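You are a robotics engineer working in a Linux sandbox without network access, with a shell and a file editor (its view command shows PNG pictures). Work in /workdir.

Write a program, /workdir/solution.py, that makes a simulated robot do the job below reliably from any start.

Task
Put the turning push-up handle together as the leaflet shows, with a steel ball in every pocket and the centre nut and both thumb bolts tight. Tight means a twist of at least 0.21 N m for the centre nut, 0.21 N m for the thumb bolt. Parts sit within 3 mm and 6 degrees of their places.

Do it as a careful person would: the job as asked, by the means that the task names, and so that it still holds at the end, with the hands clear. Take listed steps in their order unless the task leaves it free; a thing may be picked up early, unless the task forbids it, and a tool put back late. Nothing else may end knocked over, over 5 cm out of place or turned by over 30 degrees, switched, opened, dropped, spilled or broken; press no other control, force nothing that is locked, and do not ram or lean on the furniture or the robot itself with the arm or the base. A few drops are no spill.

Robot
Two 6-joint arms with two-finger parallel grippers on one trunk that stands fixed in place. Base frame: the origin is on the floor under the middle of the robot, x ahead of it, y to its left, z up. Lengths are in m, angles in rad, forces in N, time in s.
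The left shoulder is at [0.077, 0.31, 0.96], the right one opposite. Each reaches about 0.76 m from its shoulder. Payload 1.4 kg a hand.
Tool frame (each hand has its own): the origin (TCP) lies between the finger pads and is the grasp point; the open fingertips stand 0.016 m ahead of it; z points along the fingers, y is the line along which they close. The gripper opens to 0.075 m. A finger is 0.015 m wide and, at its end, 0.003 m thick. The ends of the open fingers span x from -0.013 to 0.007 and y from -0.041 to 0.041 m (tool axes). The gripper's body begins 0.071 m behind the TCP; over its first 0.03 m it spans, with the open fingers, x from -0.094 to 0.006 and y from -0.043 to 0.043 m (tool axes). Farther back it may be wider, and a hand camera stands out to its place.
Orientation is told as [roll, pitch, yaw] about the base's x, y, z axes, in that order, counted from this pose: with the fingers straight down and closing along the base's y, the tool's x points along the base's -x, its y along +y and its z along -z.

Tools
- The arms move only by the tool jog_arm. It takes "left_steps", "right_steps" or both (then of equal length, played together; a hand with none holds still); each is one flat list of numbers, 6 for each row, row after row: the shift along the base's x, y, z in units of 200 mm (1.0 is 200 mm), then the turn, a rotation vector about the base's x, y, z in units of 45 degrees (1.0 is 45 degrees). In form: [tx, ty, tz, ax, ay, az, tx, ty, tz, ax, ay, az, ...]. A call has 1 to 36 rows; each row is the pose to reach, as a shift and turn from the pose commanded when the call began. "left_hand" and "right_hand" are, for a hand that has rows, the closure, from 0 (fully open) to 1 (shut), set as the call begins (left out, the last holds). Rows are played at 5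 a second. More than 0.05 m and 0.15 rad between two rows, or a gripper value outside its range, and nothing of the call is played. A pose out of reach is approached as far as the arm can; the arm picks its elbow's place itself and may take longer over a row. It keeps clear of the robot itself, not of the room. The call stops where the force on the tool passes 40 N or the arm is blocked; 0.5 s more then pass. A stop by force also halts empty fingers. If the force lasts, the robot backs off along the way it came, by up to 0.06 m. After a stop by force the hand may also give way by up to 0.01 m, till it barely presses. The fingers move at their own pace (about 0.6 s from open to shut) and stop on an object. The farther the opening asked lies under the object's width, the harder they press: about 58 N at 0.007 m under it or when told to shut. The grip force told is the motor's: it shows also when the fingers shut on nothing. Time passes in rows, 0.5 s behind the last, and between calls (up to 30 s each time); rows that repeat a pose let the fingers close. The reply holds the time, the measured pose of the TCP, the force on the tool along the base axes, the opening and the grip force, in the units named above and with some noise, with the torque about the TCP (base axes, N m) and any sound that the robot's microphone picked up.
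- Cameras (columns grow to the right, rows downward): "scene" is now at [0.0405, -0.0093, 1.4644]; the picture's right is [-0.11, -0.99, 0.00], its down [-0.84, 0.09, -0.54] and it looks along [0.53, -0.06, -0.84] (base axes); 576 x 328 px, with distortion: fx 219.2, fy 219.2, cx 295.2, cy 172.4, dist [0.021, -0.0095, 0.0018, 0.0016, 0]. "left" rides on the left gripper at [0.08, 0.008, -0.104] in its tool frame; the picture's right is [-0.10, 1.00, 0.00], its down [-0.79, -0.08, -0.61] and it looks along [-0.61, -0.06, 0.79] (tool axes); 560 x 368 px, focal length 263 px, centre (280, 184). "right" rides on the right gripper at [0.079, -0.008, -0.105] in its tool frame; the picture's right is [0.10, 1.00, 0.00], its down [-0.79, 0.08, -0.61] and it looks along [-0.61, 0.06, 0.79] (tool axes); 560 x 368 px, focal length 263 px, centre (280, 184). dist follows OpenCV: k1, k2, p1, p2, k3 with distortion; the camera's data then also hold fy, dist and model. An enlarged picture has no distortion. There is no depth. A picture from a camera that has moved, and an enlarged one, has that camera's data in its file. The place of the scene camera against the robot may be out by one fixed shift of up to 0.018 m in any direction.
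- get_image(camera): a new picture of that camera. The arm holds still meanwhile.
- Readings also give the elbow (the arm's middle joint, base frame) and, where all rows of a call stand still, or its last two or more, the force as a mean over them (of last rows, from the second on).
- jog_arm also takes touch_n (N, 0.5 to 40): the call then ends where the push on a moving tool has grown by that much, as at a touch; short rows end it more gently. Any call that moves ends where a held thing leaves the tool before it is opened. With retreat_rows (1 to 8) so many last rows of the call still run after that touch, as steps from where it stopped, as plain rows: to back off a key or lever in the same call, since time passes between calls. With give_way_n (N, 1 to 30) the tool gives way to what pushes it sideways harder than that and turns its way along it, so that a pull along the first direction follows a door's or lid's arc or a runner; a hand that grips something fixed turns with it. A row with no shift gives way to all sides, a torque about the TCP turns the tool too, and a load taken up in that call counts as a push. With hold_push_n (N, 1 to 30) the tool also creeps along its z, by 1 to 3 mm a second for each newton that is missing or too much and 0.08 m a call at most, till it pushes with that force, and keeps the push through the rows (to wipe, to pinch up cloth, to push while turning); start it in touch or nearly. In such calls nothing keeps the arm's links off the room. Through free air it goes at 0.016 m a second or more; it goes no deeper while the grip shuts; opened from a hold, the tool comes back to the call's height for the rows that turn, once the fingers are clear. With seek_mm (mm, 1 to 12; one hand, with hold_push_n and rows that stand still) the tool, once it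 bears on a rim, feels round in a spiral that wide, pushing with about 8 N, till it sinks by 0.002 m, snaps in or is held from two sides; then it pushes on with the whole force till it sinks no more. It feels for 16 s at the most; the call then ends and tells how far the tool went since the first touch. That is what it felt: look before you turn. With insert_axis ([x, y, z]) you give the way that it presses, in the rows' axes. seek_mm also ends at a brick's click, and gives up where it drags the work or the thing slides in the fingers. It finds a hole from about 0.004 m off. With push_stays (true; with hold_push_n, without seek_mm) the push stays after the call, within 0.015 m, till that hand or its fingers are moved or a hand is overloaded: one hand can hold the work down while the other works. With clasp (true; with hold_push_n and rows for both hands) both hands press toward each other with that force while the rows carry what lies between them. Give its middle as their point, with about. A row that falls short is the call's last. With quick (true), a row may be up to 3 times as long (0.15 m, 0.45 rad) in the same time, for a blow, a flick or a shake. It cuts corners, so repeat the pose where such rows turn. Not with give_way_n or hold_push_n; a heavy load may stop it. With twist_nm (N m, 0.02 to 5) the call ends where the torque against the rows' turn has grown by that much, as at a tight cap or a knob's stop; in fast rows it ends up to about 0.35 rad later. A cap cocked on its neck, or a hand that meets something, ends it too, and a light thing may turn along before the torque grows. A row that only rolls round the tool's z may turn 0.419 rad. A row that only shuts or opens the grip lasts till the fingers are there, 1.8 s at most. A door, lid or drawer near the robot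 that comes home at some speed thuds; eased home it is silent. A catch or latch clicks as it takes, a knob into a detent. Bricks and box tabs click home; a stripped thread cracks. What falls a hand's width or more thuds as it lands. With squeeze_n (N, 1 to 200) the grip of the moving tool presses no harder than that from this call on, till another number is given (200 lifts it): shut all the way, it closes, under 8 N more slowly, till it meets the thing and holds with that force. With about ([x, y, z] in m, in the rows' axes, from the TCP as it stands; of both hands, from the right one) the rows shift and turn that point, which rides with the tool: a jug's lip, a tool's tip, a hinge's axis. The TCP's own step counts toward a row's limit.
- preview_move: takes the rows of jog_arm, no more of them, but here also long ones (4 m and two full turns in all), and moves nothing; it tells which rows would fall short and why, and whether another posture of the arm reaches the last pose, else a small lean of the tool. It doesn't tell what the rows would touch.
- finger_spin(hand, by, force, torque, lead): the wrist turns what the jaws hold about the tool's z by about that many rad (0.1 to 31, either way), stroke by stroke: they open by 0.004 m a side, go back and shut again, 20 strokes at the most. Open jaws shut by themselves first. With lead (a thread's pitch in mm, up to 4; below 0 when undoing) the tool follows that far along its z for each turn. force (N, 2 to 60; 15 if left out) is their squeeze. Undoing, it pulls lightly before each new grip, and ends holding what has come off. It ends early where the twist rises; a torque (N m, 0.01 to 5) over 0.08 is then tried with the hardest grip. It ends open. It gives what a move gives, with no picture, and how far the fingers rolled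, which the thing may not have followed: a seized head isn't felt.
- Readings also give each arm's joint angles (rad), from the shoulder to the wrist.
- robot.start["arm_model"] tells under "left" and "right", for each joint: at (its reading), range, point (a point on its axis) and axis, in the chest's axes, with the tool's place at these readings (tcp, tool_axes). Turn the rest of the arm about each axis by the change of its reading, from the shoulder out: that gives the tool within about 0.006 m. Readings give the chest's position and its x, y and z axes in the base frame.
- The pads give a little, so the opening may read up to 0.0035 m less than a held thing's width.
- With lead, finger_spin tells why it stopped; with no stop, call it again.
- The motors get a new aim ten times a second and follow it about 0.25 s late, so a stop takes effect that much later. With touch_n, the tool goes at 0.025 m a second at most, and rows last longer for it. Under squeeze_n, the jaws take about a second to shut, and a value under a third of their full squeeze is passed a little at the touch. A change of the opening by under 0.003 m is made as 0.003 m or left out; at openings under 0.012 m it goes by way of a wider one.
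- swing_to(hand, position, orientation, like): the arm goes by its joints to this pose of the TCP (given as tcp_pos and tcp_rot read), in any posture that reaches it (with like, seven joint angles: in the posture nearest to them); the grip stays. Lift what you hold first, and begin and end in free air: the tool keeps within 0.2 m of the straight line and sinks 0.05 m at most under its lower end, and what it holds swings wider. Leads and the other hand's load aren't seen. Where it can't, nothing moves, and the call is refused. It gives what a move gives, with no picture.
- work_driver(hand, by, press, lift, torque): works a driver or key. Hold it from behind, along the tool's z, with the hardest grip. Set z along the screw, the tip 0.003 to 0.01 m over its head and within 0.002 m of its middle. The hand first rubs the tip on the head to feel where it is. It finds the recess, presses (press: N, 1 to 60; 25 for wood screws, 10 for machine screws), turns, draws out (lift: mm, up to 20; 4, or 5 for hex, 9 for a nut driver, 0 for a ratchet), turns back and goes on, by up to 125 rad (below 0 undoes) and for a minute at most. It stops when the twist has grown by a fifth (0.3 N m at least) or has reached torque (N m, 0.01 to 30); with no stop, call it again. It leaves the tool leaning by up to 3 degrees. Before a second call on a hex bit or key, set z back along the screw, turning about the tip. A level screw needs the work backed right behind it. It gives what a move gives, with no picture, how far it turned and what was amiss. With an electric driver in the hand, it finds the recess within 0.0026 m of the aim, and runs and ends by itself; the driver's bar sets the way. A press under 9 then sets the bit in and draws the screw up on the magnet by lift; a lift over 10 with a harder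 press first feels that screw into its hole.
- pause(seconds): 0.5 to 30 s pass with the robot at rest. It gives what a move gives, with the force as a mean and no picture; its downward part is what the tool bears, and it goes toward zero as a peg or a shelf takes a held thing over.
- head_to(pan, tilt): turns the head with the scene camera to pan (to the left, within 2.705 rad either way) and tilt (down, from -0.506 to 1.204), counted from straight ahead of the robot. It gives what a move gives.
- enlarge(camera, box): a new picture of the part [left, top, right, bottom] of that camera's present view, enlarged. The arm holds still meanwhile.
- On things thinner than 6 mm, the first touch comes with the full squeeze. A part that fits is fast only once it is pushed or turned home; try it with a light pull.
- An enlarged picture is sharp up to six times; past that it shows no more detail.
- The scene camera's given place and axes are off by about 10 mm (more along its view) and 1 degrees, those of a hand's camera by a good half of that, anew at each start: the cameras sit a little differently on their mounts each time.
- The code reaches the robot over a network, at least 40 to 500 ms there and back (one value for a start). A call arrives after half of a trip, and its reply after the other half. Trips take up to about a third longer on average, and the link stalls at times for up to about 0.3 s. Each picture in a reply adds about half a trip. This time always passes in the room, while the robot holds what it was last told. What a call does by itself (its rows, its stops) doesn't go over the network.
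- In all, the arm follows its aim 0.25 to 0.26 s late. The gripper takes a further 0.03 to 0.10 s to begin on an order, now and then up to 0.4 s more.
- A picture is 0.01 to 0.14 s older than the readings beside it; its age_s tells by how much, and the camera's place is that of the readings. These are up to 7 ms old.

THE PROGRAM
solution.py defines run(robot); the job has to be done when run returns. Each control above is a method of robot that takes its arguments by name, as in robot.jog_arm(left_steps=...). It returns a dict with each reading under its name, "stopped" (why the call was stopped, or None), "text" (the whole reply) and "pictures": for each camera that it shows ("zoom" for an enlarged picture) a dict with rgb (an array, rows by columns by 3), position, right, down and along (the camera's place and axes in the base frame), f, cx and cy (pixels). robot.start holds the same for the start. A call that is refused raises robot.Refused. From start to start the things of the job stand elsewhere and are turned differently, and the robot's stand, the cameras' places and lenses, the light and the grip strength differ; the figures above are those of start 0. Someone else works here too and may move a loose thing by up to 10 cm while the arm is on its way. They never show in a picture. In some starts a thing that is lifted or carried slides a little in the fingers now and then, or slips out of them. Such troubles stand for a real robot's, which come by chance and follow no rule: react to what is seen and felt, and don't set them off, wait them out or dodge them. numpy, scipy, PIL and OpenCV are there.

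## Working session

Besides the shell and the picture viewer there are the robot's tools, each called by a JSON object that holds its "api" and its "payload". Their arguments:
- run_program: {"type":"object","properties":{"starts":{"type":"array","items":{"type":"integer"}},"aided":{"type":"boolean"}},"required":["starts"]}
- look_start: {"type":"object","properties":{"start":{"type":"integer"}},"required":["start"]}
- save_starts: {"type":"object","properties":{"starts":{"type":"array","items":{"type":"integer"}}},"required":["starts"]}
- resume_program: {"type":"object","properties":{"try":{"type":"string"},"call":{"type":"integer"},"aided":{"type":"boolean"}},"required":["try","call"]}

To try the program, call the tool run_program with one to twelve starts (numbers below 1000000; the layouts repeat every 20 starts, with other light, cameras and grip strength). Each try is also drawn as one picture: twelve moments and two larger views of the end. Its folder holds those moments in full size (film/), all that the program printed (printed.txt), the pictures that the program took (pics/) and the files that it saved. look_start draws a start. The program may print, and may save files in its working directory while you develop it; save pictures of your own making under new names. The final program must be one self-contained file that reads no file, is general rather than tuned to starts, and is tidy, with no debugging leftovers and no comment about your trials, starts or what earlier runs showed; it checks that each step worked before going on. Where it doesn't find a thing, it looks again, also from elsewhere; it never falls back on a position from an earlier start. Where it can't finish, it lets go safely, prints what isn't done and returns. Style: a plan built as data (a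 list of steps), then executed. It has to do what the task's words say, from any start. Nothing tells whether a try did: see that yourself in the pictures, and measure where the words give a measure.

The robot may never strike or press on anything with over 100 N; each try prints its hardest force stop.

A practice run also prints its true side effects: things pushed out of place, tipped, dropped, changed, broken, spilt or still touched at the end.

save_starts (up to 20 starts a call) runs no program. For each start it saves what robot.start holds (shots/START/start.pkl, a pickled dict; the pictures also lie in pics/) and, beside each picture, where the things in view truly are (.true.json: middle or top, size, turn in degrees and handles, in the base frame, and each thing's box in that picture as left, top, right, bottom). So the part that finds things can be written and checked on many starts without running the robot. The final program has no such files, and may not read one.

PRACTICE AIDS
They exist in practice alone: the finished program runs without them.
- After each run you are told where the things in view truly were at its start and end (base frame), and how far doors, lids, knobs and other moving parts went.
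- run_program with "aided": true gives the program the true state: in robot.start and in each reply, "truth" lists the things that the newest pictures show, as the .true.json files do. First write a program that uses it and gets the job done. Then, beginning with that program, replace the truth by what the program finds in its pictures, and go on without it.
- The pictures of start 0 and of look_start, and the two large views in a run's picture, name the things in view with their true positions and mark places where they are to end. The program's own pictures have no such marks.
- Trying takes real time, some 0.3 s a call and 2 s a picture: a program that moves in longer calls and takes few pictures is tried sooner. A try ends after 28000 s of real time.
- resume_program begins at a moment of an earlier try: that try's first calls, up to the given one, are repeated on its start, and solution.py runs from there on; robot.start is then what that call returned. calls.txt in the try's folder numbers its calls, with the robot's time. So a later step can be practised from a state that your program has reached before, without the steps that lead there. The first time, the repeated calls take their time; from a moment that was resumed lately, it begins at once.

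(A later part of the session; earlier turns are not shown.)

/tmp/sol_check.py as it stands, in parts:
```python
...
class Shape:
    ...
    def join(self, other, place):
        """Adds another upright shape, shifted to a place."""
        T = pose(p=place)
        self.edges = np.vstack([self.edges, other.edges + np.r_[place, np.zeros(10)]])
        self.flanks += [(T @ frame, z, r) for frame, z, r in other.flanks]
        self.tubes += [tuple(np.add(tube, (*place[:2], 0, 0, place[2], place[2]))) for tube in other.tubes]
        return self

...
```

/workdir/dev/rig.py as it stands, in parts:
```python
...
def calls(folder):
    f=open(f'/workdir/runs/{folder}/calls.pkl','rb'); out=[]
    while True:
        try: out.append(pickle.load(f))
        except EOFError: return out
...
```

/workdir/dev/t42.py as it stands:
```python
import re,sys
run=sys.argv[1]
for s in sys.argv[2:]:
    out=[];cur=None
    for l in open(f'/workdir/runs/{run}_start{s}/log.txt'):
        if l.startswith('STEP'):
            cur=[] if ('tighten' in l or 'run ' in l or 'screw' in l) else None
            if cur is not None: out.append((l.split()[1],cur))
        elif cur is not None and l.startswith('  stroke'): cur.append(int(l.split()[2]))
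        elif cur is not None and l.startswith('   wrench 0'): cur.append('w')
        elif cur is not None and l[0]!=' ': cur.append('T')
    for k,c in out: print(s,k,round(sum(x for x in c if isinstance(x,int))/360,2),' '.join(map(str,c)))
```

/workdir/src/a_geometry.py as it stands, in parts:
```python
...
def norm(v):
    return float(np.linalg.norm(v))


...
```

{"api": "run_program", "payload": {"starts": [108,114,115,118,101,103,104,105,106,109,110,113], "aided": true}}

```text
start 108: the program ran to its end; ended at 2440 s after 1223 calls; force stops 0; side effects: none; picture: runs/057_start108/film.png
truly, at the start (base frame, m): handle base middle [0.53, 0.125, 0.767], turned -90.0 degrees; steel ball middle [0.571, 0.405, 0.748], turned -169.0 degrees; steel ball middle [0.42, 0.083, 0.748], turned -82.0 degrees; steel ball middle [0.385, 0.246, 0.748], turned 41.0 degrees; steel ball middle [0.521, 0.423, 0.748], turned -170.0 degrees; steel ball middle [0.477, 0.542, 0.748], turned -57.0 degrees; bronze bush middle [0.394, 0.164, 0.753], turned 142.0 degrees; turning disc middle [0.408, -0.085, 0.753], turned -76.0 degrees; grip bar middle [0.691, -0.225, 0.756], turned -125.0 degrees; upright middle [0.362, 0.441, 0.77], turned 114.0 degrees; upright middle [0.445, 0.418, 0.77], turned 177.0 degrees; centre nut middle [0.464, 0.474, 0.748], turned 172.0 degrees; thumb bolt middle [0.529, -0.165, 0.749], turned 139.0 degrees; thumb bolt middle [0.712, -0.019, 0.749], turned -126.0 degrees; yellow plug middle [0.405, -0.461, 0.747], turned 1.0 degrees; green plug middle [0.477, -0.491, 0.747], turned 1.0 degrees
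truly, at the end (base frame, m): handle base middle [0.526, 0.135, 0.767], turned -99.0 degrees; steel ball middle [0.566, 0.101, 0.76], turned 137.0 degrees; steel ball middle [0.575, 0.152, 0.76], turned 26.0 degrees; steel ball middle [0.535, 0.186, 0.76], turned -100.0 degrees; steel ball middle [0.486, 0.168, 0.76], turned 81.0 degrees; steel ball middle [0.476, 0.117, 0.76], turned -115.0 degrees; bronze bush middle [0.525, 0.135, 0.765], turned 42.0 degrees; turning disc middle [0.526, 0.134, 0.781], turned -5.0 degrees; grip bar middle [0.525, 0.135, 0.848], turned -5.0 degrees; upright middle [0.581, 0.13, 0.815], turned 50.0 degrees; upright middle [0.471, 0.139, 0.815], turned 26.0 degrees; centre nut middle [0.526, 0.135, 0.786], turned -27.0 degrees; thumb bolt middle [0.581, 0.13, 0.826], turned 55.0 degrees; thumb bolt middle [0.471, 0.139, 0.826], turned 178.0 degrees; yellow plug middle [0.405, -0.461, 0.747], turned 1.0 degrees; green plug middle [0.477, -0.491, 0.747], turned 1.0 degrees
['DONE @call 1223 t=3292']

start 114: the program ran to its end; ended at 2255 s after 1275 calls; force stops 0; side effects: none; picture: runs/057_start114/film.png
truly, at the start (base frame, m): handle base middle [0.442, 0.117, 0.767], turned -100.0 degrees; steel ball middle [0.304, 0.242, 0.748], turned -46.0 degrees; steel ball middle [0.304, 0.106, 0.748], turned 41.0 degrees; steel ball middle [0.361, 0.397, 0.748], turned 6.0 degrees; steel ball middle [0.325, 0.447, 0.748], turned 136.0 degrees; steel ball middle [0.425, 0.534, 0.748], turned -6.0 degrees; steel ball middle [0.355, 0.236, 0.748], turned -48.0 degrees; bronze bush middle [0.417, 0.42, 0.753], turned 64.0 degrees; turning disc middle [0.436, -0.086, 0.753], turned 3.0 degrees; grip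 bar middle [0.63, -0.032, 0.757], turned -18.0 degrees; upright middle [0.314, 0.192, 0.77], turned -120.0 degrees; upright middle [0.533, 0.392, 0.77], turned -72.0 degrees; centre nut middle [0.494, 0.278, 0.748], turned -42.0 degrees; thumb bolt middle [0.595, -0.166, 0.756], turned -56.0 degrees; thumb bolt middle [0.499, -0.28, 0.749], turned 146.0 degrees; yellow plug middle [0.355, -0.461, 0.747], turned 1.0 degrees
truly, at the end (base frame, m): handle base middle [0.444, 0.121, 0.767], turned -104.0 degrees; steel ball middle [0.394, 0.109, 0.76], turned -84.0 degrees; steel ball middle [0.494, 0.134, 0.76], turned 99.0 degrees; steel ball middle [0.43, 0.071, 0.76], turned -72.0 degrees; steel ball middle [0.459, 0.172, 0.76], turned 80.0 degrees; steel ball middle [0.48, 0.084, 0.76], turned 24.0 degrees; steel ball middle [0.408, 0.159, 0.76], turned -76.0 degrees; bronze bush middle [0.445, 0.122, 0.765], turned 2.0 degrees; turning disc middle [0.445, 0.123, 0.781], turned 15.0 degrees; grip bar middle [0.445, 0.121, 0.848], turned 15.0 degrees; upright middle [0.498, 0.136, 0.815], turned -143.0 degrees; upright middle [0.391, 0.108, 0.815], turned 160.0 degrees; centre nut middle [0.444, 0.121, 0.786], turned -103.0 degrees; thumb bolt middle [0.392, 0.108, 0.826], turned -139.0 degrees; thumb bolt middle [0.498, 0.137, 0.826], turned -4.0 degrees; yellow plug middle [0.355, -0.461, 0.747], turned 1.0 degrees
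<string>:34: RuntimeWarning: invalid value encountered in arccos
['put the bar on the uprights: cannot convert float NaN to integer', 'CRASH ~~^^^^^^^^^^^^^^^^^^^', 'ValueError: cannot convert float NaN to integer', 'DONE @call 1275 t=3057']

start 115: the program ran to its end; ended at 2976 s after 1358 calls; force stops 0; side effects: none; picture: runs/057_start115/film.png
truly, at the start (base frame, m): handle base middle [0.495, 0.04, 0.767], turned 110.0 degrees; steel ball middle [0.56, 0.323, 0.748], turned 122.0 degrees; steel ball middle [0.472, 0.51, 0.748], turned 116.0 degrees; steel ball middle [0.51, 0.251, 0.748], turned -4.0 degrees; steel ball middle [0.564, 0.245, 0.748], turned 29.0 degrees; steel ball middle [0.392, 0.371, 0.748], turned -113.0 degrees; bronze bush middle [0.378, 0.179, 0.753], turned -42.0 degrees; turning disc middle [0.422, -0.161, 0.753], turned -179.0 degrees; grip bar middle [0.702, -0.014, 0.756], turned -168.0 degrees; upright middle [0.518, 0.399, 0.77], turned 178.0 degrees; upright middle [0.574, 0.442, 0.77], turned 10.0 degrees; centre nut middle [0.419, 0.462, 0.748], turned -149.0 degrees; thumb bolt middle [0.534, -0.217, 0.749], turned 139.0 degrees; leaflet middle [0.704, 0.261, 0.882], turned -93.0 degrees
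truly, at the end (base frame, m): handle base middle [0.491, 0.05, 0.767], turned 102.0 degrees; steel ball middle [0.501, -0.001, 0.76], turned 53.0 degrees; steel ball middle [0.452, 0.016, 0.76], turned -166.0 degrees; steel ball middle [0.481, 0.101, 0.76], turned 4.0 degrees; steel ball middle [0.54, 0.033, 0.76], turned -30.0 degrees; steel ball middle [0.531, 0.085, 0.76], turned -59.0 degrees; bronze bush middle [0.491, 0.05, 0.765], turned 43.0 degrees; turning disc middle [0.491, 0.05, 0.781], turned -32.0 degrees; grip bar middle [0.49, 0.05, 0.848], turned 148.0 degrees; upright middle [0.444, 0.08, 0.815], turned 103.0 degrees; upright middle [0.537, 0.021, 0.815], turned -77.0 degrees; centre nut middle [0.491, 0.05, 0.786], turned -139.0 degrees; thumb bolt middle [0.537, 0.021, 0.826], turned -43.0 degrees; thumb bolt middle [0.444, 0.08, 0.826], turned 79.0 degrees; yellow plug middle [0.405, -0.511, 0.747], turned 1.0 degrees; green plug middle [0.477, -0.541, 0.747], turned 1.0 degrees
["put the second bolt in: the right arm didn't get through a move (stopp", "tighten the first bolt: the handle's bolt isn't where it was", 'DONE @call 1358 t=3863']

start 118: the program ran to its end; ended at 3080 s after 1654 calls; force stops 0; side effects: none; picture: runs/057_start118/film.png
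truly, at the start (base frame, m): handle base middle [0.519, 0.074, 0.767], turned -91.0 degrees; steel ball middle [0.557, 0.495, 0.748], turned 78.0 degrees; steel ball middle [0.426, 0.42, 0.748], turned -99.0 degrees; steel ball middle [0.472, 0.312, 0.756], turned 117.0 degrees; bronze bush middle [0.531, 0.262, 0.753], turned -94.0 degrees; turning disc middle [0.433, -0.126, 0.753], turned 78.0 degrees; grip bar middle [0.644, -0.286, 0.756], turned 84.0 degrees; upright middle [0.577, 0.344, 0.77], turned 153.0 degrees; upright middle [0.514, 0.404, 0.77], turned 95.0 degrees; centre nut middle [0.416, 0.364, 0.748], turned 143.0 degrees; thumb bolt middle [0.718, -0.174, 0.749], turned -102.0 degrees; thumb bolt middle [0.662, -0.101, 0.751], turned 120.0 degrees; yellow plug middle [0.405, -0.511, 0.747], turned 1.0 degrees; pencil middle [0.42, 0.8, 0.964], turned -100.0 degrees; green plug middle [0.477, -0.541, 0.747], turned 1.0 degrees; top accessory chest drawer middle [0.465, 0.92, 0.863], slid to 0.0 (shut 0.0, open 0.375)
truly, at the end (base frame, m): handle base middle [0.516, 0.074, 0.767], turned -95.0 degrees; steel ball middle [0.51, 0.023, 0.76], turned 26.0 degrees; steel ball middle [0.522, 0.126, 0.76], turned 105.0 degrees; steel ball middle [0.559, 0.045, 0.76], turned 42.0 degrees; bronze bush middle [0.516, 0.075, 0.765], turned -119.0 degrees; turning disc middle [0.516, 0.074, 0.781], turned 120.0 degrees; grip bar middle [0.515, 0.075, 0.848], turned 121.0 degrees; upright middle [0.543, 0.027, 0.815], turned 80.0 degrees; upright middle [0.488, 0.122, 0.815], turned -20.0 degrees; centre nut middle [0.516, 0.074, 0.786], turned 75.0 degrees; thumb bolt middle [0.488, 0.122, 0.826], turned 127.0 degrees; thumb bolt middle [0.543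, 0.027, 0.826], turned 70.0 degrees; yellow plug middle [0.405, -0.511, 0.747], turned 1.0 degrees; green plug middle [0.477, -0.541, 0.747], turned 1.0 degrees; pencil middle [0.42, 0.8, 0.964], turned -100.0 degrees
truly, parts that move: top accessory chest drawer slides from 0 (shut) to 375 (open) mm: 0 at the start, 0 to 0 on the way, 0 at the end
["put the nut on the stud: the nut isn't where it was seen", "tighten the first bolt: the bolt doesn't get tight", 'DONE @call 1654 t=4420']

start 101: the program ran to its end; ended at 3102 s after 1352 calls; force stops 0; side effects: none; picture: runs/057_start101/film.png
truly, at the start (base frame, m): handle base middle [0.473, 0.018, 0.767], turned -85.0 degrees; steel ball middle [0.305, 0.222, 0.748], turned -96.0 degrees; steel ball middle [0.416, 0.362, 0.748], turned -96.0 degrees; steel ball middle [0.324, -0.125, 0.748], turned -92.0 degrees; steel ball middle [0.285, 0.082, 0.748], turned -141.0 degrees; steel ball middle [0.469, 0.196, 0.748], turned -98.0 degrees; steel ball middle [0.308, -0.002, 0.748], turned -70.0 degrees; bronze bush middle [0.506, 0.313, 0.753], turned -170.0 degrees; turning disc middle [0.606, -0.436, 0.753], turned 5.0 degrees; grip bar middle [0.651, -0.185, 0.756], turned -104.0 degrees; upright middle [0.515, 0.17, 0.77], turned -40.0 degrees; upright middle [0.346, 0.136, 0.77], turned 135.0 degrees; centre nut middle [0.369, 0.366, 0.748], turned -40.0 degrees; thumb bolt middle [0.464, -0.237, 0.749], turned -33.0 degrees; thumb bolt middle [0.41, -0.312, 0.749], turned -93.0 degrees; leaflet middle [0.659, 0.159, 0.882], turned -90.0 degrees
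truly, at the end (base frame, m): handle base middle [0.468, 0.022, 0.767], turned -94.0 degrees; steel ball middle [0.426, 0.052, 0.76], turned -162.0 degrees; steel ball middle [0.516, 0.043, 0.76], turned 102.0 degrees; steel ball middle [0.463, -0.03, 0.76], turned 153.0 degrees; steel ball middle [0.473, 0.074, 0.76], turned 155.0 degrees; steel ball middle [0.421, 0.0, 0.76], turned 68.0 degrees; steel ball middle [0.51, -0.008, 0.76], turned -85.0 degrees; bronze bush middle [0.468, 0.022, 0.765], turned -3.0 degrees; turning disc middle [0.468, 0.023, 0.781], turned 6.0 degrees; grip bar middle [0.468, 0.024, 0.848], turned -174.0 degrees; upright middle [0.522, 0.03, 0.815], turned -80.0 degrees; upright middle [0.413, 0.017, 0.816], turned -156.0 degrees; centre nut middle [0.468, 0.022, 0.786], turned -11.0 degrees; thumb bolt middle [0.523, 0.029, 0.826], turned 93.0 degrees; thumb bolt middle [0.413, 0.017, 0.826], turned -139.0 degrees; yellow plug middle [0.355, -0.561, 0.747], turned 1.0 degrees
['DONE @call 1352 t=4012']

start 103: the program ran to its end; ended at 2214 s after 1272 calls; force stops 0; side effects: none; picture: runs/057_start103/film.png
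truly, at the start (base frame, m): handle base middle [0.368, 0.129, 0.767], turned -90.0 degrees; steel ball middle [0.298, 0.262, 0.756], turned 84.0 degrees; steel ball middle [0.251, 0.435, 0.748], turned 105.0 degrees; steel ball middle [0.4, 0.377, 0.748], turned -120.0 degrees; steel ball middle [0.419, 0.322, 0.748], turned -3.0 degrees; steel ball middle [0.249, 0.176, 0.748], turned 32.0 degrees; steel ball middle [0.312, 0.465, 0.748], turned 2.0 degrees; bronze bush middle [0.21, 0.368, 0.753], turned 129.0 degrees; turning disc middle [0.292, -0.083, 0.753], turned -123.0 degrees; grip bar middle [0.47, -0.075, 0.762], turned -90.0 degrees; upright middle [0.425, 0.447, 0.77], turned 93.0 degrees; upright middle [0.267, 0.538, 0.77], turned -157.0 degrees; centre nut middle [0.375, 0.257, 0.748], turned -149.0 degrees; thumb bolt middle [0.528, -0.227, 0.749], turned 12.0 degrees; thumb bolt middle [0.563, -0.086, 0.749], turned -9.0 degrees; leaflet middle [0.561, 0.275, 0.882], turned -91.0 degrees
truly, at the end (base frame, m): handle base middle [0.367, 0.131, 0.767], turned -93.0 degrees; steel ball middle [0.41, 0.102, 0.76], turned -18.0 degrees; steel ball middle [0.371, 0.183, 0.76], turned -153.0 degrees; steel ball middle [0.363, 0.079, 0.76], turned -89.0 degrees; steel ball middle [0.321, 0.108, 0.76], turned 30.0 degrees; steel ball middle [0.414, 0.154, 0.76], turned -54.0 degrees; turning disc middle [0.367, 0.132, 0.781], turned -151.0 degrees; grip bar middle [0.367, 0.131, 0.848], turned -150.0 degrees; upright middle [0.414, 0.158, 0.815], turned 18.0 degrees; upright middle [0.319, 0.104, 0.816], turned -177.0 degrees; centre nut middle [0.367, 0.131, 0.786], turned -170.0 degrees; thumb bolt middle [0.319, 0.105, 0.826], turned -59.0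 degrees; thumb bolt middle [0.415, 0.159, 0.826], turned -114.0 degrees; yellow plug middle [0.255, -0.461, 0.747], turned 1.0 degrees; green plug middle [0.327, -0.491, 0.747], turned 1.0 degrees; blue plug middle [0.363, -0.611, 0.747], turned 1.0 degrees
["put the bush on the stud: the bush isn't where it was seen", "tighten the first bolt: the handle's bolt isn't where it was", 'DONE @call 1272 t=3007']

start 104: the program ran to its end; ended at 2286 s after 1273 calls; force stops 0; side effects: none; picture: runs/057_start104/film.png
truly, at the start (base frame, m): handle base middle [0.458, 0.072, 0.767], turned -89.0 degrees; steel ball middle [0.3, 0.223, 0.748], turned 115.0 degrees; steel ball middle [0.467, 0.223, 0.748], turned 162.0 degrees; steel ball middle [0.4, 0.445, 0.748], turned 85.0 degrees; steel ball middle [0.535, 0.186, 0.748], turned -158.0 degrees; steel ball middle [0.383, 0.478, 0.748], turned -5.0 degrees; steel ball middle [0.368, 0.405, 0.748], turned 80.0 degrees; bronze bush middle [0.331, 0.032, 0.753], turned 89.0 degrees; turning disc middle [0.379, -0.15, 0.753], turned -167.0 degrees; grip bar middle [0.625, -0.036, 0.756], turned 179.0 degrees; upright middle [0.521, 0.382, 0.77], turned 96.0 degrees; upright middle [0.309, 0.152, 0.77], turned 103.0 degrees; centre nut middle [0.419, 0.376, 0.748], turned -76.0 degrees; thumb bolt middle [0.509, -0.111, 0.749], turned -68.0 degrees; thumb bolt middle [0.499, -0.229, 0.749], turned -146.0 degrees; yellow plug middle [0.355, -0.511, 0.747], turned 1.0 degrees
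truly, at the end (base frame, m): handle base middle [0.462, 0.074, 0.767], turned -95.0 degrees; steel ball middle [0.467, 0.126, 0.76], turned 102.0 degrees; steel ball middle [0.42, 0.104, 0.76], turned 143.0 degrees; steel ball middle [0.51, 0.095, 0.76], turned 92.0 degrees; steel ball middle [0.503, 0.043, 0.76], turned -17.0 degrees; steel ball middle [0.456, 0.022, 0.76], turned 13.0 degrees; steel ball middle [0.414, 0.053, 0.76], turned 17.0 degrees; bronze bush middle [0.462, 0.074, 0.765], turned 145.0 degrees; turning disc middle [0.462, 0.074, 0.781], turned 155.0 degrees; grip bar middle [0.462, 0.074, 0.848], turned -25.0 degrees; upright middle [0.411, 0.098, 0.815], turned -17.0 degrees; upright middle [0.511, 0.052, 0.815], turned -144.0 degrees; centre nut middle [0.462, 0.074, 0.786], turned -122.0 degrees; thumb bolt middle [0.412, 0.098, 0.826], turned -127.0 degrees; thumb bolt middle [0.512, 0.051, 0.826], turned 87.0 degrees; yellow plug middle [0.355, -0.511, 0.747], turned 1.0 degrees
['DONE @call 1273 t=3123']

start 105: the program ran to its end; ended at 2906 s after 1488 calls; force stops 0; side effects: none; picture: runs/057_start105/film.png
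truly, at the start (base frame, m): handle base middle [0.48, 0.125, 0.767], turned -90.0 degrees; steel ball middle [0.305, 0.092, 0.748], turned -60.0 degrees; steel ball middle [0.35, 0.124, 0.748], turned -32.0 degrees; steel ball middle [0.407, 0.017, 0.748], turned -102.0 degrees; steel ball middle [0.517, 0.491, 0.748], turned -18.0 degrees; bronze bush middle [0.353, 0.204, 0.753], turned 7.0 degrees; turning disc middle [0.395, -0.13, 0.753], turned -95.0 degrees; grip bar middle [0.57, -0.075, 0.762], turned -90.0 degrees; upright middle [0.385, 0.46, 0.77], turned 99.0 degrees; upright middle [0.309, 0.204, 0.77], turned 19.0 degrees; centre nut middle [0.464, 0.424, 0.748], turned 142.0 degrees; thumb bolt middle [0.673, -0.004, 0.749], turned -11.0 degrees; thumb bolt middle [0.657, -0.108, 0.749], turned 9.0 degrees; yellow plug middle [0.355, -0.461, 0.747], turned 1.0 degrees; green plug middle [0.427, -0.491, 0.747], turned 1.0 degrees; blue plug middle [0.463, -0.611, 0.747], turned 1.0 degrees
truly, at the end (base frame, m): handle base middle [0.478, 0.128, 0.767], turned -95.0 degrees; steel ball middle [0.526, 0.149, 0.76], turned 23.0 degrees; steel ball middle [0.483, 0.18, 0.76], turned -21.0 degrees; steel ball middle [0.43, 0.107, 0.76], turned -95.0 degrees; steel ball middle [0.519, 0.097, 0.76], turned -73.0 degrees; bronze bush middle [0.477, 0.128, 0.765], turned 2.0 degrees; turning disc middle [0.478, 0.128, 0.781], turned -2.0 degrees; grip bar middle [0.477, 0.127, 0.848], turned 0.0 degrees; upright middle [0.532, 0.126, 0.815], turned 27.0 degrees; upright middle [0.423, 0.128, 0.815], turned -23.0 degrees; centre nut middle [0.478, 0.128, 0.786], turned 78.0 degrees; thumb bolt middle [0.533, 0.126, 0.826], turned 52.0 degrees;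 thumb bolt middle [0.423, 0.129, 0.826], turned 169.0 degrees; yellow plug middle [0.355, -0.461, 0.747], turned 1.0 degrees; green plug middle [0.427, -0.491, 0.747], turned 1.0 degrees; blue plug middle [0.463, -0.611, 0.747], turned 1.0 degrees
["put the first bolt in: the bolt doesn't go in", 'DONE @call 1488 t=4123']

start 106: the program ran to its end; ended at 2940 s after 1479 calls; force stops 0; side effects: none; picture: runs/057_start106/film.png
truly, at the start (base frame, m): handle base middle [0.495, -0.081, 0.767], turned -95.0 degrees; steel ball middle [0.35, -0.048, 0.748], turned -103.0 degrees; steel ball middle [0.555, 0.044, 0.748], turned -72.0 degrees; steel ball middle [0.422, -0.235, 0.748], turned -154.0 degrees; steel ball middle [0.509, 0.217, 0.748], turned -172.0 degrees; steel ball middle [0.468, -0.195, 0.748], turned 164.0 degrees; steel ball middle [0.555, 0.097, 0.748], turned 20.0 degrees; bronze bush middle [0.356, 0.08, 0.753], turned 154.0 degrees; turning disc middle [0.424, -0.45, 0.753], turned 61.0 degrees; grip bar middle [0.69, -0.385, 0.756], turned 31.0 degrees; upright middle [0.508, 0.068, 0.77], turned -164.0 degrees; upright middle [0.43, 0.302, 0.77], turned -71.0 degrees; centre nut middle [0.563, 0.182, 0.748], turned -37.0 degrees; thumb bolt middle [0.529, -0.252, 0.749], turned -53.0 degrees; pencil middle [0.42, 0.65, 0.964], turned -100.0 degrees; top accessory chest drawer middle [0.465, 0.77, 0.863], slid to 0.0 (shut 0.0, open 0.375)
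truly, at the end (base frame, m): handle base middle [0.489, -0.081, 0.767], turned -101.0 degrees; steel ball middle [0.478, -0.132, 0.76], turned -94.0 degrees; steel ball middle [0.527, -0.116, 0.76], turned -70.0 degrees; bronze bush middle [0.489, -0.082, 0.765], turned 104.0 degrees; turning disc middle [0.489, -0.081, 0.781], turned 3.0 degrees; grip bar middle [0.49, -0.08, 0.848], turned 3.0 degrees; upright middle [0.544, -0.077, 0.815], turned 154.0 degrees; upright middle [0.434, -0.084, 0.815], turned -145.0 degrees; thumb bolt middle [0.435, -0.084, 0.826], turned 114.0 degrees; thumb bolt middle [0.544, -0.077, 0.826], turned 66.0 degrees; pencil middle [0.42, 0.65, 0.964], turned -100.0 degrees; yellow plug middle [0.405, -0.661, 0.747], turned 1.0 degrees
truly, parts that move: top accessory chest drawer slides from 0 (shut) to 375 (open) mm: 0 at the start, 0 to 0 on the way, 0 at the end
["put a ball into pocket 5: the ball isn't where it was seen", "put the nut on the stud: the nut doesn't go in", "tighten the first bolt: the handle's bolt isn't where it was", 'DONE @call 1479 t=3752']

start 109: the program ran to its end; ended at 2969 s after 1387 calls; force stops 0; side effects: none; picture: runs/057_start109/film.png
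truly, at the start (base frame, m): handle base middle [0.478, -0.099, 0.767], turned -91.0 degrees; steel ball middle [0.47, 0.297, 0.748], turned -81.0 degrees; steel ball middle [0.35, -0.087, 0.748], turned -66.0 degrees; steel ball middle [0.297, -0.065, 0.748], turned 166.0 degrees; steel ball middle [0.487, 0.136, 0.748], turned 86.0 degrees; steel ball middle [0.393, 0.027, 0.748], turned -136.0 degrees; steel ball middle [0.513, 0.246, 0.748], turned 63.0 degrees; bronze bush middle [0.387, 0.222, 0.753], turned -146.0 degrees; turning disc middle [0.409, -0.32, 0.753], turned 20.0 degrees; grip bar middle [0.57, -0.275, 0.762], turned -90.0 degrees; upright middle [0.473, 0.216, 0.77], turned 80.0 degrees; upright middle [0.306, 0.213, 0.77], turned 104.0 degrees; centre nut middle [0.49, 0.08, 0.748], turned 134.0 degrees; thumb bolt middle [0.665, -0.224, 0.749], turned 164.0 degrees; pencil middle [0.37, 0.65, 0.964], turned -100.0 degrees; top accessory chest drawer middle [0.415, 0.77, 0.863], slid to 0.0 (shut 0.0, open 0.375)
truly, at the end (base frame, m): handle base middle [0.467, -0.089, 0.767], turned -102.0 degrees; steel ball middle [0.417, -0.104, 0.76], turned -175.0 degrees; steel ball middle [0.455, -0.14, 0.76], turned 8.0 degrees; steel ball middle [0.43, -0.054, 0.76], turned -110.0 degrees; bronze bush middle [0.467, -0.089, 0.765], turned 171.0 degrees; turning disc middle [0.467, -0.088, 0.781], turned -18.0 degrees; grip bar middle [0.468, -0.088, 0.848], turned 162.0 degrees; upright middle [0.415, -0.071, 0.816], turned 10.0 degrees; upright middle [0.52, -0.105, 0.815], turned 35.0 degrees; centre nut middle [0.467, -0.089, 0.786], turned 96.0 degrees; thumb bolt middle [0.415, -0.071, 0.827], turned 62.0 degrees; thumb bolt middle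 [0.52, -0.105, 0.826], turned 63.0 degrees; pencil middle [0.37, 0.65, 0.964], turned -100.0 degrees; yellow plug middle [0.355, -0.661, 0.747], turned 1.0 degrees; top accessory chest drawer middle [0.415, 0.77, 0.863], slid to 0.0 (shut 0.0, open 0.375); green plug middle [0.427, -0.691, 0.747], turned 1.0 degrees
truly, parts that move: top accessory chest drawer slides from 0 (shut) to 375 (open) mm: 0 at the start, 0 to 0 on the way, 0 at the end
["put the bar on the uprights: the right arm didn't get through a move (", 'DONE @call 1387 t=3708']

start 110: the program ran to its end; ended at 2263 s after 1237 calls; force stops 0; side effects: none; picture: runs/057_start110/film.png
truly, at the start (base frame, m): handle base middle [0.48, -0.025, 0.767], turned -90.0 degrees; steel ball middle [0.29, 0.172, 0.748], turned 173.0 degrees; steel ball middle [0.336, 0.04, 0.748], turned 17.0 degrees; steel ball middle [0.391, 0.312, 0.748], turned 170.0 degrees; steel ball middle [0.477, 0.204, 0.748], turned -116.0 degrees; steel ball middle [0.346, 0.172, 0.756], turned -14.0 degrees; steel ball middle [0.305, -0.012, 0.748], turned 50.0 degrees; bronze bush middle [0.494, 0.101, 0.753], turned -49.0 degrees; turning disc middle [0.377, -0.262, 0.753], turned 4.0 degrees; grip bar middle [0.653, -0.262, 0.756], turned 82.0 degrees; upright middle [0.344, 0.285, 0.77], turned -175.0 degrees; upright middle [0.48, 0.252, 0.77], turned 96.0 degrees; centre nut middle [0.332, -0.107, 0.748], turned 3.0 degrees; thumb bolt middle [0.607, -0.155, 0.749], turned 20.0 degrees; thumb bolt middle [0.552, -0.341, 0.749], turned -86.0 degrees; leaflet middle [0.654, 0.115, 0.882], turned -90.0 degrees
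truly, at the end (base frame, m): handle base middle [0.469, -0.024, 0.767], turned -101.0 degrees; steel ball middle [0.48, 0.027, 0.76], turned -106.0 degrees; steel ball middle [0.518, -0.008, 0.76], turned 16.0 degrees; steel ball middle [0.457, -0.075, 0.76], turned 100.0 degrees; steel ball middle [0.419, -0.04, 0.76], turned -39.0 degrees; steel ball middle [0.507, -0.059, 0.76], turned -46.0 degrees; steel ball middle [0.43, 0.011, 0.76], turned 111.0 degrees; bronze bush middle [0.469, -0.023, 0.765], turned -83.0 degrees; turning disc middle [0.468, -0.023, 0.781], turned -15.0 degrees; grip bar middle [0.469, -0.022, 0.848], turned 165.0 degrees; upright middle [0.415, -0.009, 0.815], turned -154.0 degrees; upright middle [0.521, -0.036, 0.815], turned 43.0 degrees; centre nut middle [0.469, -0.024, 0.786], turned -159.0 degrees; thumb bolt middle [0.415, -0.008, 0.826], turned 140.0 degrees; thumb bolt middle [0.522, -0.037, 0.826], turned -143.0 degrees; yellow plug middle [0.355, -0.611, 0.747], turned 1.0 degrees
['DONE @call 1237 t=3101']

start 113: the program ran to its end; ended at 2463 s after 1438 calls; force stops 0; side effects: none; picture: runs/057_start113/film.png
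truly, at the start (base frame, m): handle base middle [0.474, 0.041, 0.767], turned 19.0 degrees; steel ball middle [0.468, 0.314, 0.748], turned -121.0 degrees; steel ball middle [0.46, 0.371, 0.748], turned 77.0 degrees; steel ball middle [0.506, 0.236, 0.748], turned -15.0 degrees; steel ball middle [0.569, 0.17, 0.748], turned 68.0 degrees; steel ball middle [0.562, 0.219, 0.748], turned -160.0 degrees; steel ball middle [0.333, -0.016, 0.748], turned -69.0 degrees; bronze bush middle [0.54, 0.33, 0.753], turned 102.0 degrees; turning disc middle [0.472, -0.199, 0.753], turned -104.0 degrees; grip bar middle [0.686, -0.277, 0.756], turned -115.0 degrees; upright middle [0.381, 0.362, 0.77], turned -134.0 degrees; upright middle [0.548, 0.286, 0.77], turned -138.0 degrees; centre nut middle [0.454, 0.443, 0.748], turned -41.0 degrees; thumb bolt middle [0.649, -0.14, 0.756], turned -67.0 degrees; thumb bolt middle [0.437, -0.357, 0.749], turned -113.0 degrees; pencil middle [0.42, 0.75, 0.964], turned -100.0 degrees
truly, at the end (base frame, m): handle base middle [0.413, 0.076, 0.767], turned -3.0 degrees; steel ball middle [0.39, 0.123, 0.76], turned 0.0 degrees; turning disc middle [0.411, 0.076, 0.781], turned -37.0 degrees; grip bar middle [0.411, 0.077, 0.848], turned -37.0 degrees; upright middle [0.367, 0.11, 0.815], turned 120.0 degrees; upright middle [0.455, 0.042, 0.815], turned 158.0 degrees; centre nut middle [0.413, 0.076, 0.786], turned -70.0 degrees; thumb bolt middle [0.367, 0.109, 0.826], turned -172.0 degrees; thumb bolt middle [0.455, 0.043, 0.826], turned -132.0 degrees; yellow plug middle [0.405, -0.561, 0.747], turned 1.0 degrees; pencil middle [0.42, 0.75, 0.964], turned -100.0 degrees; green plug middle [0.477, -0.591, 0.747], turned 1.0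 degrees
['calibrate the arms: the base was moved meanwhile', "tighten the first bolt: the handle's bolt isn't where it was", 'DONE @call 1438 t=3209']
```

```bash
cd /workdir; python dev/t42.py 057 108 114 115 118 101 103 104 105 106 109 110 113 2>&1 | cut -c1-200; grep -h "SOUND" runs/057_*/log.txt | cut -c1-150 | head -20
```

```text
108 14 6.01 119 119 119 120 120 119 120 120 119 120 120 120 119 120 119 120 120 119 0 w 13
108 21 3.47 60 60 59 59 59 59 59 60 60 59 60 60 59 60 60 60 59 60 59 59 60
108 23 4.09 59 60 60 60 59 59 59 60 60 59 59 60 60 59 59 60 59 59 60 59 59 34 w 19 60 59 11 w 43
108 24 0.62 60 59 59 16 w 31
114 14 6.05 119 119 120 119 120 120 119 119 119 119 119 120 119 119 120 120 119 119 14 w 17
114 21 3.46 59 60 59 59 59 60 60 59 59 60 60 59 60 60 59 59 59 59 59 60 59
114 23 4.08 59 59 59 59 59 60 59 59 59 59 59 60 60 60 59 60 60 59 60 60 60 59 59 60 13 w 28
114 24 0.61 60 60 59 14 w 28
115 14 6.05 119 120 120 119 119 120 120 120 119 120 120 120 120 119 120 119 119 120 10 w 16
115 21 3.48 60 60 59 59 59 59 59 60 59 59 60 60 60 59 59 60 60 60 60 60 60
115 23 4.09 59 60 59 59 35 29 60 59 59 60 59 59 59 60 60 60 32 59 59 59 60 38 59 58 59 19 w 44 0 w 31
115 24 0.62 T 59 59 59 21 w 26
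118 14 6.06 119 120 120 120 119 120 119 119 120 120 120 120 119 119 119 120 120 119 3 w 26
118 21 3.48 60 59 60 59 60 60 60 59 60 60 59 60 59 60 59 60 60 59 60 60 60
118 23 4.06 60 60 59 60 60 59 60 59 59 59 60 59 59 60 60 60 60 59 60 59 33 60 60 38 w 18 20 w 41
118 24 0.6 1 w 24 6 w 22 5 w 20 5 w 20 6 w 22 4 w 27 5 w 30 T 0 w 18
101 14 6.03 120 120 120 119 119 120 119 121 120 120 120 120 120 119 120 120 119 119 0 w 15
101 21 3.47 60 60 59 59 59 59 59 59 60 60 60 59 59 60 59 60 60 59 60 59 60
101 23 4.07 60 60 59 60 59 60 60 60 60 59 59 60 59 60 59 60 60 59 59 60 60 60 60 60 6 w 28
101 24 0.64 60 59 60 9 w 43
103 14 6.04 119 119 120 119 120 119 119 120 120 120 120 119 119 119 119 120 119 119 12 w 15
103 21 3.48 59 59 59 59 59 60 59 59 60 60 60 59 60 60 60 60 60 60 59 60 60
103 23 4.09 59 60 60 60 60 59 60 60 60 60 59 60 59 60 60 59 60 60 60 60 60 60 59 59 8 w 31
103 24 0.59 T 60 60 59 9 w 23
104 14 6.06 120 120 119 119 119 119 120 120 120 119 120 119 120 120 120 120 119 119 4 w 27
104 21 3.43 59 60 59 59 59 60 59 60 59 60 59 60 59 60 60 59 60 59 46 60 59
104 23 4.08 59 59 59 60 60 59 59 60 59 59 60 60 59 60 59 60 60 60 59 59 59 59 60 59 7 w 35
104 24 0.6 60 60 60 9 w 28
105 14 6.05 119 119 119 120 120 119 119 119 120 120 120 119 120 120 120 120 119 119 13 w 15
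105 21 3.48 60 59 59 60 60 60 60 59 60 60 59 59 60 60 59 59 60 59 60 60 59
105 23 4.07 59 60 59 59 60 60 59 60 60 59 60 60 60 59 60 60 60 60 60 60 60 59 38 w 19 59 0 w 35
105 24 0.66 0 w 30 2 w 24 59 59 37 w 28
106 14 6.07 120 120 119 120 120 120 120 120 120 120 119 120 120 119 120 120 120 119 12 w 16
106 21 3.48 59 60 59 60 60 60 60 60 60 60 59 59 59 60 60 60 59 59 59 59 60
106 23 4.08 60 59 60 60 60 60 60 60 60 59 59 60 59 59 60 59 60 60 60 60 59 59 60 59 9 w 30
106 24 0.62 T 59 60 60 19 w 26
109 14 6.11 120 120 120 119 119 120 120 120 120 120 120 120 119 120 120 120 119 119 25 w 18
109 21 3.49 60 59 60 60 60 60 59 60 60 60 60 59 60 60 60 60 60 59 60 60 60
109 23 4.09 60 59 60 60 60 59 60 60 60 59 60 60 60 60 59 60 59 60 59 59 59 60 60 59 4 w 38
109 24 0.61 60 59 59 2 w 40
110 14 6.04 120 120 119 120 120 120 120 120 119 120 119 120 120 119 119 120 120 119 1 w 18
110 21 3.47 59 60 59 59 60 60 60 60 59 59 59 59 59 59 60 60 59 60 59 59 60
110 23 4.05 60 60 59 60 59 60 59 59 59 59 59 60 59 59 60 59 59 60 59 60 59 59 59 59 6 w 28
110 24 0.6 59 59 59 4 w 36
113 14 6.05 119 120 119 119 120 120 120 119 119 120 120 120 120 119 120 120 120 119 11 w 13
113 21 3.48 59 60 60 60 59 60 59 60 60 59 60 60 59 60 60 60 60 60 59 59 59
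113 23 4.13 59 60 60 60 60 60 60 59 60 60 60 60 60 60 60 59 59 60 38 60 59 60 59 59 20 w 46 0 w 10
113 24 0.65 T 59 60 59 27 w 28
```

```bash
cd /workdir; for s in 115 103 106 113; do echo == $s; awk '/^STEP 24/,/^STEP 25/' runs/057_start$s/log.txt | grep -B9 -A5 "isn't where" | cut -c1-150; done
```

```text
== 115
STEP 24 tighten the first bolt @call 1282 t=3669
 stance left 0.25 12 [ 20. -40.] -1
  part bolt 0.3 163 [ -4.4  -2.2  -3.1   0.3   0.2 237.2]
  part bolt 0.32 122 [ -4.1  -2.2  -3.6  -0.3  -0.2 373.7]
tighten the first bolt: the handle's bolt isn't where it was
  survey base [0.49  0.051 0.752] weak {} missing [] built 15
 stance left 0.23 12 [  0. -60.] -1
  part bolt 0.78 183 [-0.7 -0.1 -0.  -0.9  1.  67.8]
  part bolt 0.81 182 [   0.2    0.4   -0.1   -2.2    2.9 1052.3]
  stroke 1 59 [-0.2 -0.1 -0.4] 0.05 0.0276
== 103
STEP 24 tighten the first bolt @call 1195 t=2850
 stance left 0.3 0 [80. 20.] 0
  part bolt 0.16 158 [  3.5  -6.2  -2.8   0.1  -0.1 699. ]
  part bolt 0.22 103 [ -2.3 -12.8  -5.6  -0.1   0.4   6.8]
tighten the first bolt: the handle's bolt isn't where it was
  survey base [0.373 0.13  0.752] weak {} missing [] built 15
 stance left 0.24 0 [60.  0.] -2
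  part bolt 0.79 188 [ 1.9  0.6 -0.7  0.3 -0.7 12.1]
  part bolt 0.73 173 [0.3 1.6 0.  0.4 1.  4.3]
  stroke 1 60 [-1.7  0.1 -0.3] 0.05 0.0274
== 106
STEP 24 tighten the first bolt @call 1403 t=3582
 stance right 0.72 30 [60.  0.] 4
  part bolt 0.22 129 [ -6.2  -2.4  -4.5   0.3  -0.1 290.8]
  part bolt 0.29 87 [ -5.4  -4.1  -7.3   0.3   0.3 839.9]
tighten the first bolt: the handle's bolt isn't where it was
  survey base [ 0.501 -0.087  0.752] weak {} missing [] built 15
 stance right 0.67 30 [ 40. -20.] 3
  part bolt 0.84 209 [ 2.3  1.7  0.6  2.3 -4.5 97.6]
  part bolt 0.84 168 [   0.5   -1.3   -0.    -0.5   -1.6 1042.6]
  stroke 1 59 [-0.1 -0.5 -0.3] 0.05 0.0276
== 113
STEP 24 tighten the first bolt @call 1356 t=3038
 stance left 0.26 0 [ 30. -30.] 2
  part bolt 0.38 172 [ -0.6   3.9  -0.8  -0.2   0.6 -50.8]
  part bolt 0.4 118 [  9.6  -4.9   6.    0.2  -0.4 413.7]
tighten the first bolt: the handle's bolt isn't where it was
  survey base [0.412 0.078 0.752] weak {} missing [] built 15
 stance left 0.19 0 [  0. -60.] 1
  part bolt 0.84 180 [-1.9 -2.  -0.4 -0.1 -1.  99. ]
  part bolt 0.77 177 [ 0.1  0.6  0.2 -1.6 -0.8  5.9]
  stroke 1 59 [ 0.1  0.9 -0.2] 0.06 0.0278
```

```bash
cd /workdir; cat > dev/t61.py <<'E'
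exec(open('/workdir/dev/rig.py').read())
for s in sys.argv[2:]:
    c=calls(f'{sys.argv[1]}_start{s}'); last={}
    for n,k,r in c:
        for t in r.get('truth') or []:
            if t['name'] in('thumb bolt','upright','grip bar','centre nut','turning disc','handle base'):
                last.setdefault(t['name'],[]).append(t)
    out=[]
    for nm,v in last.items():
        p=[np.array(t['centre']) for t in v[::-1]]; q=[p[0]]+([next(x for x in p if norm(x-p[0])>.05)] if nm in('thumb bolt','upright') else [])
        out.append(nm.split()[-1]+' '+'/'.join(f'{(x[2]-.74)*1000:.1f}' for x in sorted(q,key=lambda x:x[0]+x[1]*.3)))
    print(s,*sorted(out))
E
python dev/t61.py 057 108 114 115 118 101 103 104 105 106 109 110 113; awk '/^STEP 24/,/^STEP 25/' runs/057_start118/log.txt | grep -v "part" | cut -c1-100 | awk 'NR<28'
```

```text
108 bar 108.0 base 27.0 bolt 86.0/86.0 disc 41.0 nut 46.0 upright 75.0/75.0
114 bar 108.0 base 27.0 bolt 86.0/86.0 disc 41.0 nut 46.0 upright 75.0/75.0
115 bar 108.0 base 27.0 bolt 86.0/86.0 disc 41.0 nut 46.0 upright 75.0/75.0
118 bar 108.0 base 27.0 bolt 86.0/86.0 disc 41.0 nut 46.0 upright 75.0/75.0
101 bar 108.0 base 27.0 bolt 86.0/86.0 disc 41.0 nut 46.0 upright 76.0/75.0
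103 bar 108.0 base 27.0 bolt 86.0/86.0 disc 41.0 nut 46.0 upright 76.0/75.0
104 bar 108.0 base 27.0 bolt 86.0/86.0 disc 41.0 nut 46.0 upright 75.0/75.0
105 bar 108.0 base 27.0 bolt 86.0/86.0 disc 41.0 nut 46.0 upright 75.0/75.0
106 bar 108.0 base 27.0 bolt 86.0/86.0 disc 41.0 nut 46.0 upright 75.0/75.0
109 bar 108.0 base 27.0 bolt 87.0/86.0 disc 41.0 nut 46.0 upright 76.0/75.0
110 bar 108.0 base 27.0 bolt 86.0/86.0 disc 41.0 nut 46.0 upright 75.0/75.0
113 bar 108.0 base 27.0 bolt 86.0/86.0 disc 41.0 nut 46.0 upright 75.0/75.0
STEP 24 tighten the first bolt @call 1411 t=3813
 stance left 0.25 12 [ 10. -50.] 3
   ! stopped in row 3 (left hand): the torque grew by the amount asked; the commanded pose is now th
  stroke 1 1 [ 0.9  1.2 -0. ] 0.01 0.0276
   wrench 0 -0.02 -0.2 [-0.5 -0.1 -0.4] [ 2.9 -1.6  5.5]
   wrench 1 0.05 -2.0 [-0.7 -0.2 -0.8] [ 0.2 -0.7  9. ]
   wrench 2 0.13 -3.7 [-0.8 -0.  -0.9] [-0.1  0.4  8.4]
   wrench 3 0.14 -5.8 [-1.2 -0.5 -0.7] [0.4 0.5 8.2]
   wrench 4 0.25 -8.9 [-0.4 -0.2 -0.8] [-0.2  0.8  7.3]
   wrench 5 0.18 -11.5 [-0.8 -0.3 -0.9] [1.1 2.1 8. ]
   wrench 6 0.08 -14.4 [-1.2 -0.5 -1.1] [-3.3  4.7  9.2]
   wrench 7 0.07 -17.1 [-1.  -0.3 -0.7] [0.3 1.6 8.4]
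   wrench 8 0.04 -19.1 [-0.5  0.2 -1. ] [0.9 0.7 9.7]
   wrench 9 0.05 -21.6 [-0.4  0.5 -1. ] [1.6 0.4 9.8]
   wrench 10 -0.03 -24.2 [-0.2  0.2 -0.9] [0.2 1.5 7.7]
  stroke 2 24 [ 0.9  0.8 -0. ] -0.01 0.0274
   ! stopped in row 3 (left hand): the torque grew by the amount asked; the commanded pose is now th
  stroke 3 6 [ 1.5 -0.2  0.8] 0.0 0.0272
   wrench 0 -0.03 0.0 [-0.4  0.2 -0.4] [ 3.7 -0.3  5.6]
   wrench 1 0.07 -1.8 [-0.8 -0.5 -0.7] [ 1.9 -0.7  8.5]
   wrench 2 0.1 -3.5 [-0.8 -0.5 -0.8] [-1.6 -0.1  7.5]
   wrench 3 0.16 -5.8 [-0.8 -0.5 -0.7] [ 1.6 -0.6  8.7]
   wrench 4 0.18 -8.6 [-0.9 -0.5 -0.8] [-0.2  1.3  7.6]
   wrench 5 0.15 -11.5 [-1.  -0.4 -0.9] [1.1 0.9 8. ]
   wrench 6 0.11 -14.3 [-1.  -0.5 -0.9] [-0.7  2.   7.6]
   wrench 7 0.09 -17.0 [-1.1 -0.3 -1. ] [1.7 0.8 8.6]
   wrench 8 -0.0 -19.6 [-0.8 -0.3 -0.9] [0.2 1.4 8. ]
```

```bash
cd /workdir; ls *.md 2>/dev/null; for s in 115 103 106 113 110; do echo == $s; awk '/^STEP 23/,/^STEP 24/' runs/057_start$s/log.txt | tail -9 | cut -c1-150;  awk '/^STEP 22/,/^STEP 23/' runs/057_start$s/log.txt | grep TRUTH | cut -c1-150; done
```

```text
== 115
   wrench 10 0.16 -24.3 [-0.2 -0.9 -3.9] [-0.1 -3.8  9.2]
   wrench 11 0.26 -25.8 [-0.4 -1.3 -3.5] [ 1.2 -4.   8.5]
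   wrench 12 0.43 -28.1 [-0.8 -1.  -3.8] [ 0.9 -5.4  8.9]
   wrench 13 0.42 -30.7 [-1.7 -0.1 -4.6] [ 0.1 -6.2 10.2]
  stroke 29 31 [ 0.2 -3.  -1.2] -0.06 0.0273
  part bar 0.2 111 [-0.1 -3.4  0.1  0.   0.1 -0.7]
  part bar 0.34 82 [  -1.7    6.5   -0.7    0.1    0.1 -201.4]
  TRUTH base[0,0,27] bush[1,0,25] disc[1,1,41] bar[0,0,108] upright[-48,27,75] upright[48,-26,75] nut[0,0,46] bolt[49,-26,86] bolt[-47,27,87]
STEP 24 tighten the first bolt @call 1282 t=3669
  TRUTH base[0,0,27] bush[0,0,25] disc[-1,0,41] bar[0,0,108] upright[-54,9,75] upright[55,-9,75] nut[0,0,46] bolt[54,-9,90] bolt[-55,9,87]
== 103
   wrench 10 0.33 -23.3 [ 1.3 -1.3 -2.9] [-0.9  3.7 10.8]
   wrench 11 0.32 -26.0 [ 1.5 -1.4 -3. ] [-1.9  4.  10.5]
   wrench 12 0.33 -28.6 [ 1.4 -1.4 -3.2] [-3.8  0.3  9.7]
   wrench 13 0.4 -31.0 [ 1.5 -1.1 -3.2] [-3.7  4.  11.4]
  stroke 26 31 [1.3 0.8 0.1] -0.09 0.0268
  part bar 0.35 166 [ 0.4  4.6  0.2  0.  -0.1  6.4]
  part bar 0.43 170 [   2.4  -19.    -1.7   -0.2    0.4 -253.4]
  TRUTH base[0,0,27] bush[1,1,25] disc[1,0,41] bar[1,-1,108] upright[47,30,75] upright[-45,-31,75] nut[0,0,46] bolt[-45,-30,86] bolt[47,30,87]
STEP 24 tighten the first bolt @call 1195 t=2850
  TRUTH base[0,0,27] bush[1,0,25] disc[1,1,41] bar[1,0,108] upright[36,42,75] upright[-35,-42,75] nut[0,0,46] bolt[-35,-41,90] bolt[36,43,87]
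== 106
   wrench 10 0.3 -23.4 [ 0.4  0.7 -1.4] [-0.2  3.8 10.8]
   wrench 11 0.32 -25.7 [ 0.6  0.8 -1.4] [-2.8  2.6  9.7]
   wrench 12 0.36 -28.3 [ 0.7  0.7 -1.6] [-0.1  4.5 13.3]
   wrench 13 0.37 -30.6 [ 1.   0.9 -1.5] [-2.3  3.5 10.4]
  stroke 26 30 [ 0.3  3.1 -0.4] 0.04 0.0281
  part bar 0.31 149 [ 0.2  6.3 -0.2  0.1 -0.2  4.7]
  part bar 0.52 132 [   5.9  -11.6   -1.     0.2    0.4 -252.7]
  TRUTH base[0,0,27] bush[0,0,25] disc[1,-1,41] bar[1,0,108] upright[55,7,76] upright[-54,-9,75] nut[0,0,46] bolt[-54,-9,86] bolt[55,7,87]
STEP 24 tighten the first bolt @call 1403 t=3582
  TRUTH base[0,0,27] bush[0,-1,25] disc[0,-1,41] bar[1,0,108] upright[49,24,75] upright[-49,-25,75] nut[0,0,46] bolt[-49,-25,90] bolt[50,24,87]
== 113
   wrench 2 0.21 -2.8 [-0.6 -0.6 -1.4] [ 1.9 -2.5  8.6]
   wrench 3 0.27 -5.0 [-1.8 -0.3 -2. ] [ 0.  -2.4  8.7]
   wrench 4 0.45 -7.5 [-2.7 -0.2 -2.1] [-1.  -4.5  8.5]
   wrench 5 0.52 -10.4 [-3.6  1.1 -2.7] [ 0.7 -6.4  9.7]
  stroke 28 10 [-2.3 -1.6  0. ] 0.09 0.0269
  part bar 0.42 123 [  4.2   1.9   0.3  -0.   -0.  -12.8]
  part bar 0.38 123 [   4.1    4.3   -0.2   -0.     0.2 -117.7]
  TRUTH base[0,0,27] bush[-1,0,25] disc[-1,1,41] bar[0,2,108] upright[-48,29,76] upright[47,-27,75] nut[0,0,46] bolt[-48,29,87] bolt[47,-26,86]
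STEP 24 tighten the first bolt @call 1356 t=3038
  TRUTH base[0,0,27] bush[0,0,25] disc[-1,1,41] bar[-2,1,108] upright[-57,3,75] upright[54,-1,75] nut[0,0,46] bolt[-56,3,87] bolt[54,-2,90]
== 110
   wrench 9 0.31 -20.8 [-0.5 -2.1 -2.6] [ 0.8  3.3 10.9]
   wrench 10 0.3 -23.2 [-0.5 -2.4 -2.8] [ 2.4  3.5 10.2]
   wrench 11 0.33 -25.8 [-0.1 -2.  -2.6] [ 4.4  6.  11.7]
   wrench 12 0.41 -28.0 [-0.6 -2.3 -3. ] [-0.6  3.7 10.8]
  stroke 26 28 [ 0.7  0.7 -0.4] -0.01 0.027
  part bar 0.39 175 [ 2.2  2.9  0.1 -0.1 -0.2 -8.6]
  part bar 0.93 116 [   1.2   -6.3    0.2   -0.     0.7 -149.9]
  TRUTH base[0,0,27] bush[0,0,25] disc[0,0,41] bar[0,0,108] upright[-55,6,75] upright[54,-7,75] nut[0,0,46] bolt[-55,6,86] bolt[54,-7,87]
STEP 24 tighten the first bolt @call 1181 t=2948
  TRUTH base[0,0,27] bush[1,0,25] disc[0,0,41] bar[0,0,108] upright[-55,-2,75] upright[54,2,75] nut[0,0,46] bolt[-55,-2,90] bolt[55,2,87]
```

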